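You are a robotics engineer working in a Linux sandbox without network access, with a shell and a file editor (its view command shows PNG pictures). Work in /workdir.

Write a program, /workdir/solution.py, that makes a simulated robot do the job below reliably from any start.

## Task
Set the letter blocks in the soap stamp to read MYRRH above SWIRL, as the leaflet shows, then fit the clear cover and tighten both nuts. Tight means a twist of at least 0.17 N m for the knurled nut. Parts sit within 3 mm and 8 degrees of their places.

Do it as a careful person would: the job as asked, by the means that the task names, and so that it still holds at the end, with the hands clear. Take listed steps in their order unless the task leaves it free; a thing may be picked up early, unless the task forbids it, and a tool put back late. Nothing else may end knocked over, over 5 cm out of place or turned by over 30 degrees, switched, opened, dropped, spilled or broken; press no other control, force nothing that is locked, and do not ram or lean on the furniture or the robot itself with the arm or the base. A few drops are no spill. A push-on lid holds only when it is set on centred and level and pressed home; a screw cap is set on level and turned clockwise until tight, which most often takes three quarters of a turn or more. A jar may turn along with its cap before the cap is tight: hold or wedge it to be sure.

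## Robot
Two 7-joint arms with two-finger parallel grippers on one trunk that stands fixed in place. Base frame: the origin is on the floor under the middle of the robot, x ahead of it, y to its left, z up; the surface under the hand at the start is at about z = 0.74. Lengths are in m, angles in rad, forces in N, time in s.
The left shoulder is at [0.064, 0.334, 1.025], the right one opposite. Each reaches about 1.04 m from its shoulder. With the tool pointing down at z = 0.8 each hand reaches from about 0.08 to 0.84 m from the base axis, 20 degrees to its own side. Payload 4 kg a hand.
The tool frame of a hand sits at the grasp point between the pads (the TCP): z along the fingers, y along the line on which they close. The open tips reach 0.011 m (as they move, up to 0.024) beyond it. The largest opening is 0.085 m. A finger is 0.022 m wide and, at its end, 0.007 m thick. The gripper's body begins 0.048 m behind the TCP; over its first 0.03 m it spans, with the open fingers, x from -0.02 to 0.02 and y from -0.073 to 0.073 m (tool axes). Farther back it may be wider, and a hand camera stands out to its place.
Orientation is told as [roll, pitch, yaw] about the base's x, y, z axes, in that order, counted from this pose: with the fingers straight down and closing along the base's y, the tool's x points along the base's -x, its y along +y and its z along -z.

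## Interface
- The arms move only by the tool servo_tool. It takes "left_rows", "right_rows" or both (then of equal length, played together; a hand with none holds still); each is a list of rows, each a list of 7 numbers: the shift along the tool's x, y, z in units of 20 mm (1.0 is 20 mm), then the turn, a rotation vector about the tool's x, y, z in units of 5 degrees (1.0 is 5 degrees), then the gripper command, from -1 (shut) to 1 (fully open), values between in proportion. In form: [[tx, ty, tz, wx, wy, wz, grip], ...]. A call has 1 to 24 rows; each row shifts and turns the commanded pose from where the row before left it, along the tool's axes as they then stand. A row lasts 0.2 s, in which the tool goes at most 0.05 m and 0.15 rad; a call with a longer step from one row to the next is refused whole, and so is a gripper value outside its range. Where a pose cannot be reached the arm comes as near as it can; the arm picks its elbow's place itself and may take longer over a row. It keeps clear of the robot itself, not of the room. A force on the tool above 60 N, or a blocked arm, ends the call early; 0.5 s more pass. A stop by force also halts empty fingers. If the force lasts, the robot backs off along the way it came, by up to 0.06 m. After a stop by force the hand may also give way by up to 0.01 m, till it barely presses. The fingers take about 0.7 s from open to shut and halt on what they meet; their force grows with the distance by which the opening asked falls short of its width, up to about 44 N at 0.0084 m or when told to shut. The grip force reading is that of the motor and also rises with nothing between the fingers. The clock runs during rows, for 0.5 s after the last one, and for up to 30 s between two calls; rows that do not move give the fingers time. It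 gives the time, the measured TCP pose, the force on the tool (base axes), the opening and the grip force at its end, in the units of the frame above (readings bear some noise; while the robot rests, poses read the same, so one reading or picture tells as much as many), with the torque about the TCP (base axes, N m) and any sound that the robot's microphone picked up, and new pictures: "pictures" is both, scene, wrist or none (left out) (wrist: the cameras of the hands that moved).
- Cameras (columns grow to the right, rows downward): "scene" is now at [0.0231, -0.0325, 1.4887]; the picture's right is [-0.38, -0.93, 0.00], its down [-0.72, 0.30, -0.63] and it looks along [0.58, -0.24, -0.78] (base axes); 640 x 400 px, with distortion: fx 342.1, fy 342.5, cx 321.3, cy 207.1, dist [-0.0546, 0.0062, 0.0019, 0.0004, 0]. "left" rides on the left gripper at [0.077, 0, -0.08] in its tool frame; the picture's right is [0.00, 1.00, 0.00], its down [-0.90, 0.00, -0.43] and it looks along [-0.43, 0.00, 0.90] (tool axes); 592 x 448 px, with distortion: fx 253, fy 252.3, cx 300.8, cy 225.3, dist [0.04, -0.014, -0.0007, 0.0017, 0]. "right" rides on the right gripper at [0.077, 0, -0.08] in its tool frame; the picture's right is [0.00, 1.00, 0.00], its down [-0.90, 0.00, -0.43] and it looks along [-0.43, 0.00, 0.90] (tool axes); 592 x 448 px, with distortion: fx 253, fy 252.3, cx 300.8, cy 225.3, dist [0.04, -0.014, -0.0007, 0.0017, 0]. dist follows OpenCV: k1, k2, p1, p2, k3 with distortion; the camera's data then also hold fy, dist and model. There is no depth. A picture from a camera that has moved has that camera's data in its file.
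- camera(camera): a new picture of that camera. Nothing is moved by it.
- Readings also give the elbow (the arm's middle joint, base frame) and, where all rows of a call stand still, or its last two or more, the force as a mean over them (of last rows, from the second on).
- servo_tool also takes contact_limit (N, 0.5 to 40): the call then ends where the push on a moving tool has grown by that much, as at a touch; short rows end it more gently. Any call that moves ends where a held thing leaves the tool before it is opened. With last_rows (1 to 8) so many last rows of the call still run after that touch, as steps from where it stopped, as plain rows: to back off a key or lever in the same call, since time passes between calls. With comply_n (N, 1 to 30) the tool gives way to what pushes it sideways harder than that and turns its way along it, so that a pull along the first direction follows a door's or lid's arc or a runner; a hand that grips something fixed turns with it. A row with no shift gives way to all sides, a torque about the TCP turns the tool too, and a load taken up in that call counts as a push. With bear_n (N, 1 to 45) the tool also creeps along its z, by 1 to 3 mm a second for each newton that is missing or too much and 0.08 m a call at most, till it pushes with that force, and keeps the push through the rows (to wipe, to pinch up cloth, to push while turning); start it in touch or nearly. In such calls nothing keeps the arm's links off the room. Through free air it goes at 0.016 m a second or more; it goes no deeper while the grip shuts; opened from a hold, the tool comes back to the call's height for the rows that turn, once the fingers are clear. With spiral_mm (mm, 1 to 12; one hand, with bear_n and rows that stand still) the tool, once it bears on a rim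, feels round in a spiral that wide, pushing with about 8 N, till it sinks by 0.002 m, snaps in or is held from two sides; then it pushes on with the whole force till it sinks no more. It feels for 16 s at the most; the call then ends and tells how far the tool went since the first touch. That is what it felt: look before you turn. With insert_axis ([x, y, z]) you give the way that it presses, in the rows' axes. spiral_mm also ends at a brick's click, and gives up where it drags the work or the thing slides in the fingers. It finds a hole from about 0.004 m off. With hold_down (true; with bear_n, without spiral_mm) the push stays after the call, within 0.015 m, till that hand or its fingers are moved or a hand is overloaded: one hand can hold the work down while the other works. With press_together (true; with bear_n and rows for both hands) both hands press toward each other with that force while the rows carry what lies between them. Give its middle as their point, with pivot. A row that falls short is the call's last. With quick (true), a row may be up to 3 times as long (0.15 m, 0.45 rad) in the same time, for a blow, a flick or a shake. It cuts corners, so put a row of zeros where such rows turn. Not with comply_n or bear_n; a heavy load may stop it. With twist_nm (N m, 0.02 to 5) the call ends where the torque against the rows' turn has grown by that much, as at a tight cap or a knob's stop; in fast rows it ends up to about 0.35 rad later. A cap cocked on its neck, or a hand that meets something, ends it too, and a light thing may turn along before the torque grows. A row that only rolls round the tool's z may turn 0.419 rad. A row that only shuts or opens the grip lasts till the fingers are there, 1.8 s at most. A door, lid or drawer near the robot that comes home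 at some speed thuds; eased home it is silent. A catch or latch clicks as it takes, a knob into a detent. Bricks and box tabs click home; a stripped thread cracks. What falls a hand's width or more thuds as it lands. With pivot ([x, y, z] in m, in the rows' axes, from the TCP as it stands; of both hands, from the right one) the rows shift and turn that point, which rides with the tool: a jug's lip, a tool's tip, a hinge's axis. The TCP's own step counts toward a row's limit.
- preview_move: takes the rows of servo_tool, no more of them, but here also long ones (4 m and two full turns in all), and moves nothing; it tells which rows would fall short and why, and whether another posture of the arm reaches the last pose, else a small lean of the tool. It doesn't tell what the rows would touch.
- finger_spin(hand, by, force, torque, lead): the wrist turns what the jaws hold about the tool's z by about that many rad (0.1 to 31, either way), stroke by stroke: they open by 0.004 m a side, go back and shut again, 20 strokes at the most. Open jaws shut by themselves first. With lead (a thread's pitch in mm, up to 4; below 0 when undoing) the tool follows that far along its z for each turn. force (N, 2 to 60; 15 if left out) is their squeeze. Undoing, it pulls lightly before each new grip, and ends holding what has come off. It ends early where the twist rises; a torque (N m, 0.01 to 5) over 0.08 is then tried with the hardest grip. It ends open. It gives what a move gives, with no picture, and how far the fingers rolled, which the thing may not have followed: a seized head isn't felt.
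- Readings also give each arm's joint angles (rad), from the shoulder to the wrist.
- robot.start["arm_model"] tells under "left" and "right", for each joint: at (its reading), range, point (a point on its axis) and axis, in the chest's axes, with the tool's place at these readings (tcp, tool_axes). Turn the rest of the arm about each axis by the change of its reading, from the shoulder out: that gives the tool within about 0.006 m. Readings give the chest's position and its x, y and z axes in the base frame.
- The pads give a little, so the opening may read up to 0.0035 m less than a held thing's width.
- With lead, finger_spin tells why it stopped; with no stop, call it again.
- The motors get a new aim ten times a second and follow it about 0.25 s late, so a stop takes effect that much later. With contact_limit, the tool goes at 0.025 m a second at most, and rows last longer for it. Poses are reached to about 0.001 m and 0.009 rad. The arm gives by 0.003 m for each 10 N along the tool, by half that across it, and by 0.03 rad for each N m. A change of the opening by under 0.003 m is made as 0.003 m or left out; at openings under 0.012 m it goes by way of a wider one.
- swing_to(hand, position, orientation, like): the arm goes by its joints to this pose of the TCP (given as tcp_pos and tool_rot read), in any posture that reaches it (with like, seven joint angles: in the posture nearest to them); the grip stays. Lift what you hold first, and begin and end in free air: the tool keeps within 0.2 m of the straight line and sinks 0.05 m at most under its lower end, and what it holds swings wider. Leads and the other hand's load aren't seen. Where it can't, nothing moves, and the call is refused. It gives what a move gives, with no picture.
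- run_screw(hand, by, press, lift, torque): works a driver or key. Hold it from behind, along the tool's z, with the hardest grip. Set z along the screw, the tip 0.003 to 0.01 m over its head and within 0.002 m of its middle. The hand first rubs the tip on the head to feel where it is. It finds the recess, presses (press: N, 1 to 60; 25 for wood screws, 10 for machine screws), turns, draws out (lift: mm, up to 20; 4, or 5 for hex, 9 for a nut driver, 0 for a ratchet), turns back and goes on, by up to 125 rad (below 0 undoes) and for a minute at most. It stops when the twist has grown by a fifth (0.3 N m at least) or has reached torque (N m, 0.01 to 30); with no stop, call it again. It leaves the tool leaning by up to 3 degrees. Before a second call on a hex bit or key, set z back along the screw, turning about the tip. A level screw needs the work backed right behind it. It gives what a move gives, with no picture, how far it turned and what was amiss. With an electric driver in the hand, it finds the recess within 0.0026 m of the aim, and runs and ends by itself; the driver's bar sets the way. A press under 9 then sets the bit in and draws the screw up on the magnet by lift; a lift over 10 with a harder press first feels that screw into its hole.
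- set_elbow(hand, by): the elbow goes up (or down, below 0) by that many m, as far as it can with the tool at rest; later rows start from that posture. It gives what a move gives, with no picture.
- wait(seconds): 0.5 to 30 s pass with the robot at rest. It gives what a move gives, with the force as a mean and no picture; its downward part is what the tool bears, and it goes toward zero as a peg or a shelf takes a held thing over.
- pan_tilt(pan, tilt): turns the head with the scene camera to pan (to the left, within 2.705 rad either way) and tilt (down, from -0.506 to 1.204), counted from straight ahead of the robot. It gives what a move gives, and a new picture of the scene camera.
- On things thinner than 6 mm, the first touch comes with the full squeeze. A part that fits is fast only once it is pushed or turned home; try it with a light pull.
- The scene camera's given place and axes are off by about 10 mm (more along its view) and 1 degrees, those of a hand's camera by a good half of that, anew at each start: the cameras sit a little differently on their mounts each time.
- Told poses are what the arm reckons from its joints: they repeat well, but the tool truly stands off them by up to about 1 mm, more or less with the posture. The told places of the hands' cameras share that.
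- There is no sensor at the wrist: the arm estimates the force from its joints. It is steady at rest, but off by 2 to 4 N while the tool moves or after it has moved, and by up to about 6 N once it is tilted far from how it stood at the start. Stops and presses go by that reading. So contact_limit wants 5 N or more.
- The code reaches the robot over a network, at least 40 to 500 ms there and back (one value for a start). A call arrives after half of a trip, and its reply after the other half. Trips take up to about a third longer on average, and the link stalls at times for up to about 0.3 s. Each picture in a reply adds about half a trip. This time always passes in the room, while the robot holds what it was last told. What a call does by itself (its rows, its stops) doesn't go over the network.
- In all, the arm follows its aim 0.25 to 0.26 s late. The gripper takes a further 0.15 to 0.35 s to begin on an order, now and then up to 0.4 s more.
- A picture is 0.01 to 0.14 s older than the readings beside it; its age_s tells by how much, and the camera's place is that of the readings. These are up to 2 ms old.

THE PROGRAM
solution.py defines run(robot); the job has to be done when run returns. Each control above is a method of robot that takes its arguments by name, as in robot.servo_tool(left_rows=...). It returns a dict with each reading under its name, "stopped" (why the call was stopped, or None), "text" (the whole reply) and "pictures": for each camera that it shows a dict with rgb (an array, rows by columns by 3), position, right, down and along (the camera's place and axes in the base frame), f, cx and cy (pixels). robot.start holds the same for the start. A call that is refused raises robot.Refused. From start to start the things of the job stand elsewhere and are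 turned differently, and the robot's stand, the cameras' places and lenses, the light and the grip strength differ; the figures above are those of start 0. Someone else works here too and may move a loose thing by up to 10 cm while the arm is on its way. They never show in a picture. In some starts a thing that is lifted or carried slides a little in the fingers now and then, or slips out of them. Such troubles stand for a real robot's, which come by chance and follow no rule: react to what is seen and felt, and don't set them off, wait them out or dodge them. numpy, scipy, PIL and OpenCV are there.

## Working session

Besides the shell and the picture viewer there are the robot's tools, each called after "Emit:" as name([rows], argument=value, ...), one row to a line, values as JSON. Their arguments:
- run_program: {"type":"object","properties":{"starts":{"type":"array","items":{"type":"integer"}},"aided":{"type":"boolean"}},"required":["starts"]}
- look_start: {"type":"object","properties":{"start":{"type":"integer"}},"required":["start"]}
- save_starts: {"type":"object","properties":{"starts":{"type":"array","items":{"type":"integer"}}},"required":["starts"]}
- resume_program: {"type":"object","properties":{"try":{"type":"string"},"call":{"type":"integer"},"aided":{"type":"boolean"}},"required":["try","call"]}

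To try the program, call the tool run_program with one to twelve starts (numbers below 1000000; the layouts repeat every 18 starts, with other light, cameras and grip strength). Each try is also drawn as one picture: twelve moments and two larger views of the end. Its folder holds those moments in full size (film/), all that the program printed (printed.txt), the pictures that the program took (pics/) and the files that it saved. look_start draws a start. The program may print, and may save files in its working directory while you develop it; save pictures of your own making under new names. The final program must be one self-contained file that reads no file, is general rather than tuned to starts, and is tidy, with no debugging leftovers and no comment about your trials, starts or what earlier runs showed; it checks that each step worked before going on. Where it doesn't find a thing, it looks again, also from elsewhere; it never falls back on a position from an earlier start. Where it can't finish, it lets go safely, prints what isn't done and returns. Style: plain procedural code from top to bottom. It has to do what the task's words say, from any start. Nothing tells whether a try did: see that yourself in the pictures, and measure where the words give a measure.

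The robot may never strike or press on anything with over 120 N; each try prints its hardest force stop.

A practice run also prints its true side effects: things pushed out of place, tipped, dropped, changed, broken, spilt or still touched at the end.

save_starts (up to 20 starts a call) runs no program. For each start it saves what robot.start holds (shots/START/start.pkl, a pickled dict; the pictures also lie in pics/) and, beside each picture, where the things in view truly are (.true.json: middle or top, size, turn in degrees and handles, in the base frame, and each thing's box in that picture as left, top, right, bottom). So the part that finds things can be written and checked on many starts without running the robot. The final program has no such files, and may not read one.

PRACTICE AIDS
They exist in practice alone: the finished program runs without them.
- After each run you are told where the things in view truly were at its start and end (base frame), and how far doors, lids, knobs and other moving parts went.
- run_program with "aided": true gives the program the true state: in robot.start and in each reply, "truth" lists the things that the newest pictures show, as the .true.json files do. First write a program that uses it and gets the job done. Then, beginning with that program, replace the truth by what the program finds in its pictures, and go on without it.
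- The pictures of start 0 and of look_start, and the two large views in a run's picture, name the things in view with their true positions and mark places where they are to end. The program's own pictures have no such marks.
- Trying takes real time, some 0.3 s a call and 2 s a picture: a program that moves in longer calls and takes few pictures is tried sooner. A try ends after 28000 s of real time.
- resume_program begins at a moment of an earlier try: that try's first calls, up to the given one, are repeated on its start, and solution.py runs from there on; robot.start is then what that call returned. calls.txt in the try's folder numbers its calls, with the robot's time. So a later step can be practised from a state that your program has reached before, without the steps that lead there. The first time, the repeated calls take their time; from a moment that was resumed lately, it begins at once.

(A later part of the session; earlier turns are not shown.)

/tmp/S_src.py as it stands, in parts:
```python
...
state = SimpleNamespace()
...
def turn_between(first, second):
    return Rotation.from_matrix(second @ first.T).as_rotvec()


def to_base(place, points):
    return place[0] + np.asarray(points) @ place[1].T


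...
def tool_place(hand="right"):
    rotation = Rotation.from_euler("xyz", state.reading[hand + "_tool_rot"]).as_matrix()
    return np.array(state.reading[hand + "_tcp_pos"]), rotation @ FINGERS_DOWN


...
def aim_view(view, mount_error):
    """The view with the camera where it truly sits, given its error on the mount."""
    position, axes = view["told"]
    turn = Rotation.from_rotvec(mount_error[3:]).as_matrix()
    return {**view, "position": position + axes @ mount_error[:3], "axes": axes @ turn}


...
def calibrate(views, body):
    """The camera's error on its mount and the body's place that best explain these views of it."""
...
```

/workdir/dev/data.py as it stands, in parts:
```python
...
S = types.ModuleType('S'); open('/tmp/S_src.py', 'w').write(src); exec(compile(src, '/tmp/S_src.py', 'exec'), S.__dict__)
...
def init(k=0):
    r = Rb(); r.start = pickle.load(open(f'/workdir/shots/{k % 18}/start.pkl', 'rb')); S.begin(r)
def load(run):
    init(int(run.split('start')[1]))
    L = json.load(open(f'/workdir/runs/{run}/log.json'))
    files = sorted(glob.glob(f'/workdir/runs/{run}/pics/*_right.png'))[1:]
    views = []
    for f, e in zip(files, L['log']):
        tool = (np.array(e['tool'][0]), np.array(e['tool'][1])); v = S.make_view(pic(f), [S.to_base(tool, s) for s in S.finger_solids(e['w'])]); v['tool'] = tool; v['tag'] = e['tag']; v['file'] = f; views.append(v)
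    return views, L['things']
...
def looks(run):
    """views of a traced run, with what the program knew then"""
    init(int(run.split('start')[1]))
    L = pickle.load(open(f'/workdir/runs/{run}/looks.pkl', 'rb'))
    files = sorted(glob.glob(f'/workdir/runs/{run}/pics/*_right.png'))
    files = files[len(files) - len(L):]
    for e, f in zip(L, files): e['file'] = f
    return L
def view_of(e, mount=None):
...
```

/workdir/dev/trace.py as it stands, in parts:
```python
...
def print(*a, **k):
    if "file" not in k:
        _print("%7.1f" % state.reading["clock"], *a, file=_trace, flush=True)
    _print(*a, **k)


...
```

```bash
cd /workdir && cat src/p7.py dev/trace.py dev/mk.sh dev/data.py; ls runs | tail -12
```

```text
# ---------------------------------------------------------------- fitting parts to the stamp

def refit_body(view):
    """Finds the stamp in this view, or else elsewhere. True if it is about where it was thought to be."""
    before = state.body
    body, share, edges = match_body(view, before, 8 * MM, range(-6, 7, 3))
    log("refit", round(share, 2), len(edges[0]), np.round(apart(body, before), 4))
    if share > 0.45:
        state.body = body
    else:
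        state.body = find_body([view]) or before
        if not search(lambda: state.body is not before, before[0]):
            raise GiveUp("the stamp was not found again")
    distance, angle = apart(state.body, before)
    return share > 0.45 and distance < 5 * MM and angle < 0.08


def bring_over(goals_on):
    """Brings the load over one of its goals on the stamp. Gives the tool's place for the load to be home."""
    for _ in range(4):
        tools = [tool_for(goal) for goal in goals_on(state.body)]
        order = sorted(range(len(tools)), key=lambda index: apart(tools[index], tool_place())[1])
        index = next((i for i in order if travel(raised(hovering(tools[i]), 0.01), then=[tools[i]])), None)
        if index is None:
            raise Mishap("the stamp is out of reach")
        if refit_body(look()):
            return tool_for(goals_on(state.body)[index])
    raise Mishap("the stamp does not keep its place")


def lower_home(tool, entry):
    """Lowers the load by touch, feeling round if it lands on the rim at that height. True if it is home."""
    above = raised(tool, entry + 5 * MM)
    if glide(above, step=0.006, contact_limit=8):
        settle(above)
        log("above", ((tool_place()[0] - above[0]) / MM).round(1))
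        glide(raised(tool, -3 * MM), step=0.002, contact_limit=6)
    log("down", ((tool_place()[0] - tool[0]) / MM).round(1), state.reading["right_wrist_force"])
    if 3 * MM < tool_place()[0][2] - tool[0][2] < entry + 4 * MM:
        reply = servo("right", [still_row("right")] * 4, bear_n=8, spiral_mm=3)
        state.aim["right"] = tool_place()
        log("spiral", ((tool_place()[0] - tool[0]) / MM).round(1), reply["stopped"])
    return tool_place()[0][2] - tool[0][2] < 3 * MM


def block_is_set(view, slot):
    seat = seat_place(state.body, slot)
    block = read_block(view, seat)
    log("check", slot, block and (block.letter, round(block.score, 2), (to_local(seat, block.place[0]) / MM).round(1)))
    return block and block.letter == TEXT[slot] and np.all(np.array(apart(block.place, seat)) < [2 * MM, 0.12])


def set_block(slot):
    def goals_on(body):
        return [seat_place(body, slot)]

    fetch("block", TEXT[slot], goals_on(state.body))
    if not lower_home(bring_over(goals_on), BLOCK_HEIGHT - HEAD_HEIGHT):
        raise Mishap("the block did not go into its socket")
    release()
    state.filled.append(slot)
    glide(raised(state.aim["right"], 0.02))
    view = look()
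    refit_body(view)
    if not block_is_set(view, slot):
        state.filled.remove(slot)
        raise Mishap("the block does not sit in its socket")


def fit_cover():
    def goals_on(body):
        return [cover_place(body), cover_place((body[0], about_z(math.pi) @ body[1]))]

    fetch("cover", "", goals_on(state.body))
    if not lower_home(bring_over(goals_on), STUD_HEIGHT - COLLAR_HEIGHT):
        raise Mishap("the cover did not go over the studs")
    release()
    state.covered = True
    glide(raised(state.aim["right"], 0.05))
    view = look()
    refit_body(view)
    cover = match_cover(view, cover_place(state.body), 4 * MM, [0])
    log("cover", cover and (round(cover.score, 2), (to_local(cover_place(state.body), cover.place[0]) / MM).round(1)))


# ---------------------------------------------------------------- the nuts

SPIN_SWEEP = 2.5


def surface_points(solids):
    return np.vstack([box(*np.linspace(solid.min(0), solid.max(0), 5).T) for solid in solids])


def two_hand_plan(body, end):
    """The left tool's place for pinching the other stud and the right one's for the nut, or None."""
    near, far = nut_place(body, end)[0], nut_place(body, 1 - end, STUD_HEIGHT)[0]
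    plans = []
    for turn in (0.0, 0.4, -0.4, 0.8, -0.8):
        rotation = tool_frame(heading(near - far) + turn, -0.65)
        left = far - 0.02 * rotation[:, 2], rotation
        angles = find_posture("left", [raised(left, 0.07), left])
        if angles is None:
            continue
        arm = forward_kinematics("left", angles)[1]
        arm = np.vstack([np.linspace(arm[5], arm[3], 8), np.linspace(arm[3], arm[1], 8)])
        points = to_base(left, surface_points(hand_solids(0.03)))
        if min(flat_distance(point, near) for point in arm) < 0.25 or leaflet_clearance(points).min() < 0.02:
            continue
        for yaw in heading(far - near) - SPIN_SWEEP / 2 + np.array([0.0, 0.4, -0.4, 0.8, -0.8]):
            right = near + 0.016 * UP, tool_frame(yaw)
            angles = find_posture("right", [raised(right, 0.05), right])
            if angles is not None and -2.6 < angles[6] < 2.8 - SPIN_SWEEP:
                gap = min(hand_clearance((right[0], tool_frame(yaw + swept)), 0.038, points)
                          for swept in np.linspace(-0.3, SPIN_SWEEP, 8))
                plans.append((gap, left, yaw))
    best = max(plans, key=lambda plan: plan[0], default=(0.0,))
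    return best[1:] if best[0] > 0.025 else None


def move_stamp(suits):
    """Lifts the stamp by its sides, just over what is in the way, and sets it on a free spot that suits."""
    grasp = next(filter(None, (best_grasp(stamp(), grasps)
                               for grasps in [upright_grasps(stamp())] + other_grasps(stamp())[1:4])), None)
    if grasp is None:
        raise GiveUp("there is no room to take hold of the stamp")
    if not take(stamp(), grasp):
        return
    spots = free_spots(stamp(), 0.1, np.array([0.42, -0.14]))
    for spot, yaw in itertools.product(spots[:30], np.radians([70, 250, 90, 270, 110, 290, 45, 225])):
        place = level_place(*spot, state.body[0][2], yaw)
        if suits(place) and in_reach(tool_for(place)):
            travel(hovering(tool_for(place)), then=[tool_for(place)])
            glide(raised(tool_for(place), 0.01), step=0.008, contact_limit=8)
            glide(raised(tool_for(place), -2 * MM), step=0.002, contact_limit=8)
            state.body = place
            break
    release()
    view = look_over(state.body[0])
    refit_body(view)


def steady_stamp(left):
    """Pinches the far stud, or the nut on it, with the left hand."""
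    set_opening(0.042, "left")
    if not travel(raised(left, 0.07), "left", then=[left]) or not glide(left, "left", step=0.006, contact_limit=8):
        raise Mishap("the left hand did not get to the stud")
    set_opening(0.0, "left")
    log("left", opening("left"), state.reading["left_wrist_force"])
    if opening("left") < 3 * MM:
        raise Mishap("the left hand missed the stud")


def free_stamp():
    if state.grip["left"] < 0.9:
        set_opening(0.042, "left")
        glide(raised(state.aim["left"], 0.07), "left", step=0.015)
        park("left")
        set_opening(FULL_OPENING, "left")


def spin(angle):
    reply = take_reading(state.robot.finger_spin(hand="right", by=angle, force=15, torque=0.27, lead=1.0))
    state.aim["right"], state.grip["right"] = tool_place(), 2 * opening() / FULL_OPENING - 1
    log("spin", reply["clock"], reply.get("fingers rolled"), reply["stopped"], tool_place()[0], joints("right")[6])
    return "torque" in (reply["stopped"] or "")


def tighten_nut():
    ends = [end for end in (0, 1) if end not in state.nutted]
    end = next((end for end in ends if two_hand_plan(state.body, end)), None)
    if end is None:
        move_stamp(lambda place: any(two_hand_plan(place, end) for end in ends))
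        raise Mishap("the stamp had to be moved")
    fetch("nut", "", [within(nut_place(state.body, end), level_place(0, 0, 0, turn)) for turn in range(6)])
    left, yaw = two_hand_plan(state.body, end)

    def goals_on(body):
        return [(nut_place(body, end, NUT_START)[0], tool_frame(yaw) @ state.load.hold[1])]

    bring_over(goals_on)
    left, _ = two_hand_plan(state.body, end)
    steady_stamp(left)
    if not refit_body(look()):
        raise Mishap("the stamp moved")
    tool = tool_for(goals_on(state.body)[0])
    if not lower_home(tool, 6 * MM):
        raise Mishap("the nut did not go onto the stud")
    state.load = None
    for stage in range(6):
        if spin(12.5):
            break
        glide(raised(tool, -min(6, 2 * (stage + 1)) * MM))
    spin(1.5)
    state.nutted.append(end)
    glide(raised(state.aim["right"], 0.06), step=0.015)
    view = look()
    refit_body(view)
    nut = match_nut(view, nut_place(state.body, end), 4 * MM)
    log("nut", nut and (round(nut.score, 2), (to_local(nut_place(state.body, end), nut.place[0]) / MM).round(1)))
    free_stamp()


# ---------------------------------------------------------------- the job

def recover():
    """After a mishap: both hands up and empty."""
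    free_stamp()
    if state.load:
        thing = state.load.thing
        put_down(-grip_spot(thing)[2] if thing.kind != "cover" else COVER_THICKNESS)
    else:
        set_opening(max(opening() + 8 * MM, 0.03))
        rise()


def carry_out(step, *arguments):
    for _ in range(6):
        try:
            return step(*arguments)
        except Mishap as mishap:
            print("Trying again:", mishap)
        try:
            recover()
        except Mishap as mishap:
            print("While clearing up:", mishap)
    raise GiveUp("a step failed too often")


def run(robot):
    begin(robot)
    try:
        park("left")
        get_to_know_the_table()
        for slot in range(len(TEXT)):
            carry_out(set_block, slot)
        carry_out(fit_cover)
        carry_out(tighten_nut)
        carry_out(tighten_nut)
        print("Done.")
    except GiveUp as reason:
        print("Not done:", reason)
    park("right")


# ---- development aids (not part of the final program)
def log(*a):
    print("%7.1f" % state.reading["clock"], *a, file=_trace, flush=True)


_trace = open("trace.txt", "w") if "start" in __import__("os").getcwd() or True else None
_print = print


def print(*a, **k):
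    if "file" not in k:
        _print("%7.1f" % state.reading["clock"], *a, file=_trace, flush=True)
    _print(*a, **k)


def _wrap(name, fmt):
    fn = globals()[name]

    def inner(*a, **k):
        try:
            log(">" + name, fmt(*a, **k))
        except Exception as e:
            log(">" + name, "?", e)
        return fn(*a, **k)
    globals()[name] = inner


def _th(t):
    return "%s %s %s %s %d" % (t.kind, t.letter, getattr(t, "rest", ""), t.place[0].round(4), np.degrees(heading(t.place[1][:, 0])))


_wrap("take", lambda t, g: _th(t) + " turn %.2f lean %.2f room %.3f" % (g.turn, g.lean, g.room))
_wrap("put_down", lambda h, *a, **k: round(h, 4))
_wrap("search", lambda f, h: h.round(3))
_wrap("raise_block", _th)
_wrap("move_stamp", lambda s: _th(stamp()))
_wrap("set_block", lambda s: TEXT[s])
_take_reading = take_reading


def take_reading(reply):
    s = reply.get("stopped")
    if s and not any(w in s for w in ("as at a touch", "grew by", "changed by as much", "twist at the wrist rose", "it sank and bears")):
        log("STOPPED", s[:200])
    if reply.get("sound"):
        log("SOUND", reply["sound"])
    return _take_reading(reply)


_know = get_to_know_the_table


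def get_to_know_the_table():
    _know()
    log("mount", (state.mount_error * 1e3).round(1), _th(stamp()), [(f[0].round(3), round(h, 2)) for f, h in state.leaflets])
    log("things", "".join(sorted(t.letter for t in state.things if t.kind == "block")), [(t.kind, t.letter) for t in state.things if t.kind != "block"])


import pickle as _pickle
_carry_out = carry_out


def _dump():
    d = {k: v for k, v in vars(state).items() if k != "robot"}
    d["reading"] = {k: v for k, v in d["reading"].items() if k not in ("pictures", "truth")}
    import zlib
    open("state_%06.1f.pkl" % state.reading["clock"], "wb").write(zlib.compress(_pickle.dumps(d)))


def carry_out(step, *arguments):
    _dump()
    return _carry_out(step, *arguments)


_look = look
_looks = []


def look():
    import sys
    view = _look()
    _looks.append(dict(who=sys._getframe(1).f_code.co_name, clock=state.reading["clock"], tool=tool_place(), width=opening(), mount=state.mount_error,
                       body=state.body, filled=list(state.filled), covered=state.covered, nutted=list(state.nutted),
                       load=state.load and dict(kind=state.load.thing.kind, letter=state.load.thing.letter, hold=state.load.hold, place=state.load.thing.place)))
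    _pickle.dump(_looks, open("looks.pkl", "wb"))
    return view
#!/bin/bash
cd /workdir && cat src/p?.py dev/trace.py "$@" > solution.py && python3 -c "import solution"
import sys, json, glob, pickle, time, types
sys.path.insert(0, '/workdir/dev'); from lv import *
import os
src = ''.join(open(f).read() for f in sorted(glob.glob('/workdir/src/p*.py'))) + '\ndef log(*a): print(*a)\n'
S = types.ModuleType('S'); open('/tmp/S_src.py', 'w').write(src); exec(compile(src, '/tmp/S_src.py', 'exec'), S.__dict__)
class Rb: pass
def init(k=0):
    r = Rb(); r.start = pickle.load(open(f'/workdir/shots/{k % 18}/start.pkl', 'rb')); S.begin(r)
def load(run):
    init(int(run.split('start')[1]))
    L = json.load(open(f'/workdir/runs/{run}/log.json'))
    files = sorted(glob.glob(f'/workdir/runs/{run}/pics/*_right.png'))[1:]
    views = []
    for f, e in zip(files, L['log']):
        tool = (np.array(e['tool'][0]), np.array(e['tool'][1])); v = S.make_view(pic(f), [S.to_base(tool, s) for s in S.finger_solids(e['w'])]); v['tool'] = tool; v['tag'] = e['tag']; v['file'] = f; views.append(v)
    return views, L['things']
RUNS = sorted(os.path.basename(p) for p in glob.glob('/workdir/runs/*') if os.path.exists(p + '/log.json'))
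def calibrated(run):
    views, T = load(run)
    me, z, leaf = pickle.load(open(f'/workdir/runs/{run}/cal.pkl', 'rb'))
    S.state.mount_error, S.state.calibrated, S.state.leaflets = me, True, leaf
    return [S.aim_view(v, me) for v in views], T
def looks(run):
    """views of a traced run, with what the program knew then"""
    init(int(run.split('start')[1]))
    L = pickle.load(open(f'/workdir/runs/{run}/looks.pkl', 'rb'))
    files = sorted(glob.glob(f'/workdir/runs/{run}/pics/*_right.png'))
    files = files[len(files) - len(L):]
    for e, f in zip(L, files): e['file'] = f
    return L
def view_of(e, mount=None):
    st = S.state
    st.mount_error = e['mount'] if mount is None else mount; st.calibrated = True
    st.body, st.filled, st.covered, st.nutted = e['body'], e['filled'], e['covered'], e['nutted']
    blinds = [S.to_base(e['tool'], s) for s in S.finger_solids(e['width'])]
    if e['load']:
        ld = e['load']; sol = S.solids_of(types.SimpleNamespace(kind=ld['kind'], place=ld['hold'], rest=ld.get('rest', 'face')))
        sol = [S.to_base(e['tool'], s) for s in sol]; blinds += sol[:1] if ld['kind'] == 'cover' else sol
    v = S.make_view(pic(e['file']), blinds); v['tool'] = e['tool']
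    return v
017_start0
018_start0
019_start10
019_start13
019_start2
019_start4
019_start5
020_start0
021_start0
021_start13
021_start4
022_start0
```

View /workdir/start0/pics/000_scene.png

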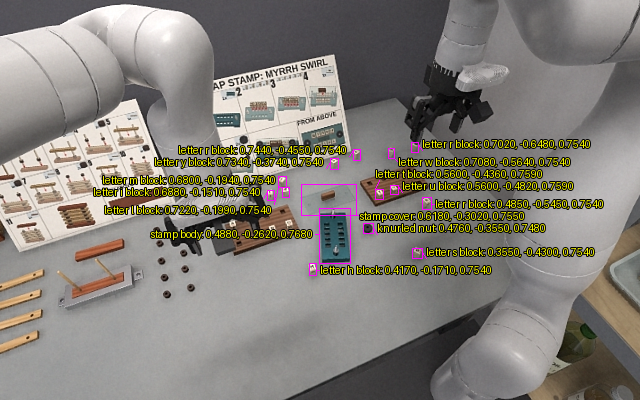

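```bash
cd /workdir && ls runs/020_start0 runs/021_start13 runs/022_start0 | head -80; tail -60 runs/020_start0/printed.txt; cat dev/x1.py dev/x2.py dev/lv.py
```

```text
runs/020_start0:
calls.txt
film
film.png
pics
printed.txt
solution.py

runs/021_start13:
calls.txt
film
film.png
looks.pkl
pics
printed.txt
solution.py
state_0075.6.pkl
state_0145.3.pkl
state_0170.2.pkl
state_0249.5.pkl
state_0291.7.pkl
state_0384.1.pkl
state_0420.7.pkl
state_0475.4.pkl
state_0517.1.pkl
state_0585.4.pkl
state_0625.0.pkl

runs/022_start0:
calls.txt
film
film.png
pics
printed.txt
shots.pkl
solution.py
trace.txt
  592.1 above [-0.2 -0.2  0.1]
  592.1 STOPPED stopped in row 11 (right hand): the force on the tool changed by as much as was asked; the commanded pose now lies on the row's line, as far along as the tool got
  595.4 down [ 0.2 -0.6  1.1] [1.7, 1.5, 0.6]
  599.7 refit 0.95 125 [0.0009 0.0082]
  599.7 check 9 ('L', 0.95, array([ 0.3, -0.1,  0. ]))
  599.7 >take cover   [ 0.6181 -0.3022  0.746 ] 88 turn 0.00 lean 0.00 room 0.023
  618.9 refit 0.94 100 [0.0015 0.0007]
  623.6 above [-0.8 -0.5 -0.7]
  623.6 STOPPED stopped in row 15 (right hand): the force on the tool changed by as much as was asked; the commanded pose now lies on the row's line, as far along as the tool got
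  627.8 down [-0.2 -0.4 -0.1] [0.4, 1.2, 0.1]
  632.4 refit 0.86 91 [0.0006 0.0082]
  632.4 cover (0.85, array([-0.8,  2. ,  0. ]))
  632.4 >take nut   [ 0.4749 -0.3556  0.756 ] 0 turn 2.09 lean 0.00 room 0.013
  650.0 refit 0.84 72 [0.0008 0.001 ]
  665.5 left 0.0056 [1.9, 2.1, -1.2]
  665.5 refit 0.82 70 [0.0001 0.0023]
  670.2 above [-0.8 -0.5 -0.2]
  670.2 STOPPED stopped in row 8 (right hand): the force on the tool changed by as much as was asked; the commanded pose now lies on the row's line, as far along as the tool got
  673.0 down [-0.4 -0.5  1.1] [-0.2, 0.6, 0.3]
  732.1 spin 732.1 12.497 None [ 0.5349 -0.291   0.8184] -1.716
  793.3 spin 793.3 12.497 None [ 0.5339 -0.2926  0.8141] -1.689
  855.0 spin 855.0 12.497 None [ 0.5337 -0.2926  0.8133] -1.663
  856.4 STOPPED the twist at the wrist rose to the torque asked for
  871.6 spin 871.6 0.646 the twist at the wrist rose to the torque asked for [ 0.5331 -0.2931  0.8118] -1.473
  871.6 STOPPED the twist at the wrist rose to the torque asked for
  884.2 spin 884.2 0.017 the twist at the wrist rose to the torque asked for [ 0.5331 -0.2944  0.8117] -1.55
  886.0 refit 0.86 73 [0.0016 0.0249]
  886.0 nut None
  898.9 >move_stamp body   [ 0.4817 -0.2668  0.758 ] 153
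  898.9 >take body   [ 0.4817 -0.2668  0.758 ] 153 turn 0.00 lean 0.00 room 0.049
  939.3 refit 0.95 115 [0.0017 0.007 ]
Trying again: the stamp had to be moved
  941.7 >take nut   [ 0.7372 -0.1267  0.756 ] 0 turn 5.76 lean 0.00 room 0.017
  970.3 refit 0.81 73 [0.0015 0.0017]
swing refused: it found no way there; nothing moved
Trying again: the left hand did not get to the stud
  980.0 >put_down 0.016
  985.5 STOPPED stopped in row 8 (right hand): the force on the tool changed by as much as was asked; the commanded pose now lies on the row's line, as far along as the tool got
  996.7 >take nut   [ 0.4405 -0.2816  0.756 ] 0 turn 3.14 lean 0.00 room 0.014
 1015.6 refit 0.82 77 [0.002  0.0007]
swing refused: it found no way there; nothing moved
Trying again: the left hand did not get to the stud
 1025.4 >put_down 0.016
 1041.6 >take nut   [ 0.4413 -0.2813  0.756 ] 0 turn 3.14 lean 0.00 room 0.013
 1060.7 refit 0.79 73 [0.0021 0.0007]
swing refused: it found no way there; nothing moved
Trying again: the left hand did not get to the stud
 1070.8 >put_down 0.016
 1076.3 STOPPED stopped in row 8 (right hand): the force on the tool changed by as much as was asked; the commanded pose now lies on the row's line, as far along as the tool got
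 1087.4 >take nut   [ 0.4399 -0.2813  0.756 ] 0 turn 3.14 lean 0.00 room 0.013
 1106.6 refit 0.8 75 [0.0021 0.0002]
swing refused: it found no way there; nothing moved
Trying again: the left hand did not get to the stud
 1116.6 >put_down 0.016
 1132.8 >take nut   [ 0.4399 -0.2821  0.756 ] 0 turn 3.14 lean 0.00 room 0.014
 1151.9 refit 0.79 76 [0.0019 0.0005]
swing refused: it found no way there; nothing moved
Trying again: the left hand did not get to the stud
 1161.7 >put_down 0.016
Not done: a step failed too often

_take0 = take
def take(thing, grasp):
    ok = _take0(thing, grasp)
    if ok:
        look()
        glide(raised(state.aim["right"], 0.015), step=0.008)
        look()
    return ok

def lower_home(tool, entry):
    above = raised(tool, entry + 6 * MM)
    if glide(above, step=0.006, contact_limit=8):
        settle(above)
        look()
        log("above", ((tool_place()[0] - above[0]) / MM).round(1))
        glide(raised(tool, -3 * MM), step=0.002, contact_limit=6)
    log("down", ((tool_place()[0] - tool[0]) / MM).round(1), state.reading["right_wrist_force"])
    if 3 * MM < tool_place()[0][2] - tool[0][2] < entry + 6 * MM:
        reply = servo("right", [still_row("right")] * 4, bear_n=8, spiral_mm=3)
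        state.aim["right"] = tool_place()
        log("spiral", ((tool_place()[0] - tool[0]) / MM).round(1))
    look()
    return tool_place()[0][2] - tool[0][2] < 3 * MM

def run(robot):
    begin(robot)
    try:
        park("left")
        get_to_know_the_table()
        for slot in range(len(TEXT)):
            carry_out(set_block, slot)
        carry_out(fit_cover)
    except GiveUp as reason:
        print("Not done:", reason)

def run(robot):
    begin(robot)
    park("left")
    state.body = level_place(0.488, -0.262, 0.758, math.radians(159))
    out = []
    def shot(tag):
        before = dict(state.reading); before.pop("pictures", None)
        r = robot.camera(camera="right"); p = dict(r["pictures"]["right"]); p.pop("rgb")
        r = dict(r); r.pop("pictures")
        out.append(dict(tag=tag, before=before, reply=r, pic=p, aim=state.aim["right"]))
    toward = heading(shoulder("right") - state.body[0])
    for turn, lean, d in ((1.6, 0, .09), (0, 0, .09), (0, 0.45, .11), (-1.6, 0, .09), (1.3, 0.35, .11), (-1.3, 0.35, .11), (0.8, 0.2, .1), (-0.8, 0.2, .1), (2.6, 0, 0.09), (-2.6, 0, 0.09)):
        rotation = tool_frame(toward + turn, lean)
        place = (state.body[0] - d * rotation[:, 2], rotation)
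        if travel(place):
            shot("swing")
            take_reading(robot.wait(seconds=1.5))
            shot("wait")
            if lean == 0:
                glide(raised(place, -0.02), step=0.006, contact_limit=8)
                shot("down")
                glide(place, step=0.01)
                shot("up")
    _pickle.dump(out, open("shots.pkl", "wb"))
    print(out[0]["reply"]["text"])
import sys, json, glob, numpy as np, cv2
from PIL import Image
sys.path.insert(0, '/workdir')
def pic(path):
    d = json.load(open(path[:-4] + '.json'))
    d['rgb'] = np.array(Image.open(path).convert('RGB'))
    return d
def view_of(S, path, width=0.037):
    d = pic(path)
    A = np.stack([d['right'], d['down'], d['along']], 1)
    C = np.array([[0, 1, 0], [-0.9, 0, -0.43], [-0.43, 0, 0.9]]).T
    C = S.Rotation.from_matrix(C).as_matrix()
    R = S.Rotation.from_matrix(A @ C.T).as_matrix()
    tool = (np.array(d['position']) - R @ [0.077, 0, -0.08], R)
    return S.make_view(d, tool, width)
```

```bash
cd /workdir && cat > dev/t19.py <<'E'
from data import *
init(0)
out = pickle.load(open('/workdir/runs/022_start0/shots.pkl','rb'))
for o in out[:16]:
    S.state.reading = o['before']; t = S.tool_place()
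    cam = np.array(o['pic']['position']) - S.to_base(t, [0.077,0,-0.08])
    print(o['tag'], 'tcp-aim', ((t[0]-o['aim'][0])*1e3).round(1), 'rot', (S.turn_between(o['aim'][1], t[1])*1e3).round(1), 'cam', (cam*1e3).round(1))
for run in ('021_start0','021_start4','021_start13'):
    L = looks(run)
    offs = np.array([np.array(pic(e['file'])['position']) - S.to_base(e['tool'], [0.077,0,-0.08]) for e in L])
    off = np.median(offs, 0); print(run, (off*1e3).round(2), (offs.std(0)*1e3).round(2))
    cal = [e for e in L if e['who'] == 'calibrate_on_body']
    for o in (np.zeros(3), off*[1,1,0], off):
        views = []
        for e in cal:
            v = view_of(e, np.zeros(6)); v['told'] = (v['told'][0]-o, v['told'][1]); views.append(S.aim_view(v, np.zeros(6)))
        S.state.calibrated = False
        r = S.calibrate(views, cal[0]['body']); print((r[0]*1e3).round(1), r[1][0].round(4), round(r[2],3))
E
cd dev && python3 t19.py; grep -h -B3 -A3 "left the tool" ../runs/0{19,20,21}*/printed.txt | cut -c1-150 | head -60
```

```text
swing tcp-aim [ 0.1 -0.4  0.1] rot [ 2.9 -4.5 -1.9] cam [ 0.  -0.8 -1. ]
wait tcp-aim [ 0.2 -0.3  0.1] rot [ 2.9 -4.5 -1.9] cam [-0.1 -1.  -1. ]
down tcp-aim [-0.5  0.  -0.2] rot [ 2.6 -2.5 -1.9] cam [-0.2 -1.  -1.3]
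up tcp-aim [-0.2 -0.1  0.5] rot [ 2.9 -4.5 -1.9] cam [-0.2 -0.9 -1.5]
swing tcp-aim [-0.3 -0.1  0. ] rot [2.  0.3 5.1] cam [-0.1 -0.6 -1.2]
wait tcp-aim [-0.3  0.1 -0.2] rot [2.  0.3 5.1] cam [-0.1 -0.8 -1. ]
down tcp-aim [ 0.4 -0.1 -0.4] rot [1.6 2.3 5.1] cam [-0.7 -0.7 -0.4]
up tcp-aim [0.  0.5 0.6] rot [2.  0.3 5.1] cam [-0.2 -0.9 -1.3]
swing tcp-aim [-0.2 -0.2  0.5] rot [-1.4 -2.3  2.2] cam [ 0.  -0.8 -1.4]
wait tcp-aim [-0.1 -0.1  0.5] rot [-1.4 -2.3  2.2] cam [-0.1 -0.9 -1.4]
swing tcp-aim [ 0.  -0.7 -0.3] rot [ 0.   0.  -4.1] cam [-0.3 -0.6 -1.4]
wait tcp-aim [ 0.  -0.5 -0.2] rot [ 0.   0.  -2.1] cam [-0.4 -0.8 -1.5]
down tcp-aim [-0.2 -0.1 -0.2] rot [ 2.   0.3 -2.1] cam [-0.1 -0.9 -0.8]
up tcp-aim [-0.2  0.   0.2] rot [ 0.   0.  -2.1] cam [-0.2 -1.1 -1.1]
swing tcp-aim [-0.1  0.   0.3] rot [-1.9  1.1 -3.6] cam [-0.  -0.7 -1.4]
wait tcp-aim [-0.1  0.1  0.3] rot [-1.9  1.1 -3.6] cam [-0.  -0.8 -1.4]
021_start0 [-0.19 -0.91 -1.16] [0.21 0.27 0.27]
[ 2.5 -3.6 -3.  -2.1 14.9  3.9] [ 0.4873 -0.2632  0.7591] 0.116
[ 2.5 -3.6 -3.  -2.1 14.9  3.9] [ 0.4875 -0.2623  0.7591] 0.116
[ 2.5 -3.6 -3.  -2.1 14.9  3.9] [ 0.4875 -0.2623  0.7602] 0.116
021_start4 [-0.02 -1.08 -1.3 ] [0.2  0.19 0.18]
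[-0.9 -3.9 -4.9 -6.2 -3.4  2.7] [ 0.5378 -0.4092  0.7581] 0.126
[-0.9 -3.9 -4.9 -6.2 -3.4  2.8] [ 0.5378 -0.4081  0.7581] 0.126
[-0.9 -4.1 -4.8 -6.7 -3.5  2.9] [ 0.5378 -0.4081  0.7594] 0.127
021_start13 [ 0.42  1.03 -1.35] [0.19 0.22 0.2 ]
[-1.8  4.3 13.5 -2.8 -8.6 14.7] [ 0.4351 -0.2211  0.7579] 0.204
[-1.8  4.3 13.5 -2.8 -8.6 14.7] [ 0.4347 -0.2221  0.7579] 0.204
[-1.8  4.1 13.6 -3.9 -8.4 14.5] [ 0.4347 -0.2221  0.7591] 0.202
  294.2 check 2 ('R', 0.95, array([-0. ,  0.3,  0. ]))
  294.2 >set_block R
  294.2 >take block R  [ 0.7436 -0.457   0.7685] 25 turn 0.00 lean 0.00 room 0.019
  323.5 STOPPED stopped (right hand): the held thing left the tool; the commanded pose is now the measured one
Trying again: the part slipped out of the fingers
  330.5 >set_block R
  330.5 >take block R  [ 0.7012 -0.6494  0.7685] 122 turn 0.00 lean 0.00 room 0.044
--
  420.7 check 5 ('S', 0.96, array([ 0.5, -0.4,  0. ]))
  420.7 >set_block W
  420.7 >take block W  [ 0.4939 -0.5314  0.7685] -147 turn 0.00 lean 0.00 room 0.026
  432.7 STOPPED stopped (right hand): the held thing left the tool; the commanded pose is now the measured one
Trying again: the part slipped out of the fingers
  438.9 >set_block W
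  438.9 >search [ 0.495 -0.444  0.849]
--
 1296.3 check 8 ('R', 0.96, array([-0.1, -0.1,  0. ]))
 1296.3 >set_block L
 1296.3 >take block L  [ 0.4312 -0.3234  0.7685] -95 turn 0.00 lean 0.00 room 0.037
 1307.5 STOPPED stopped (right hand): the held thing left the tool; the commanded pose is now the measured one
Trying again: the part slipped out of the fingers
 1311.9 >set_block L
 1311.9 >search [ 0.447 -0.331  0.847]
```

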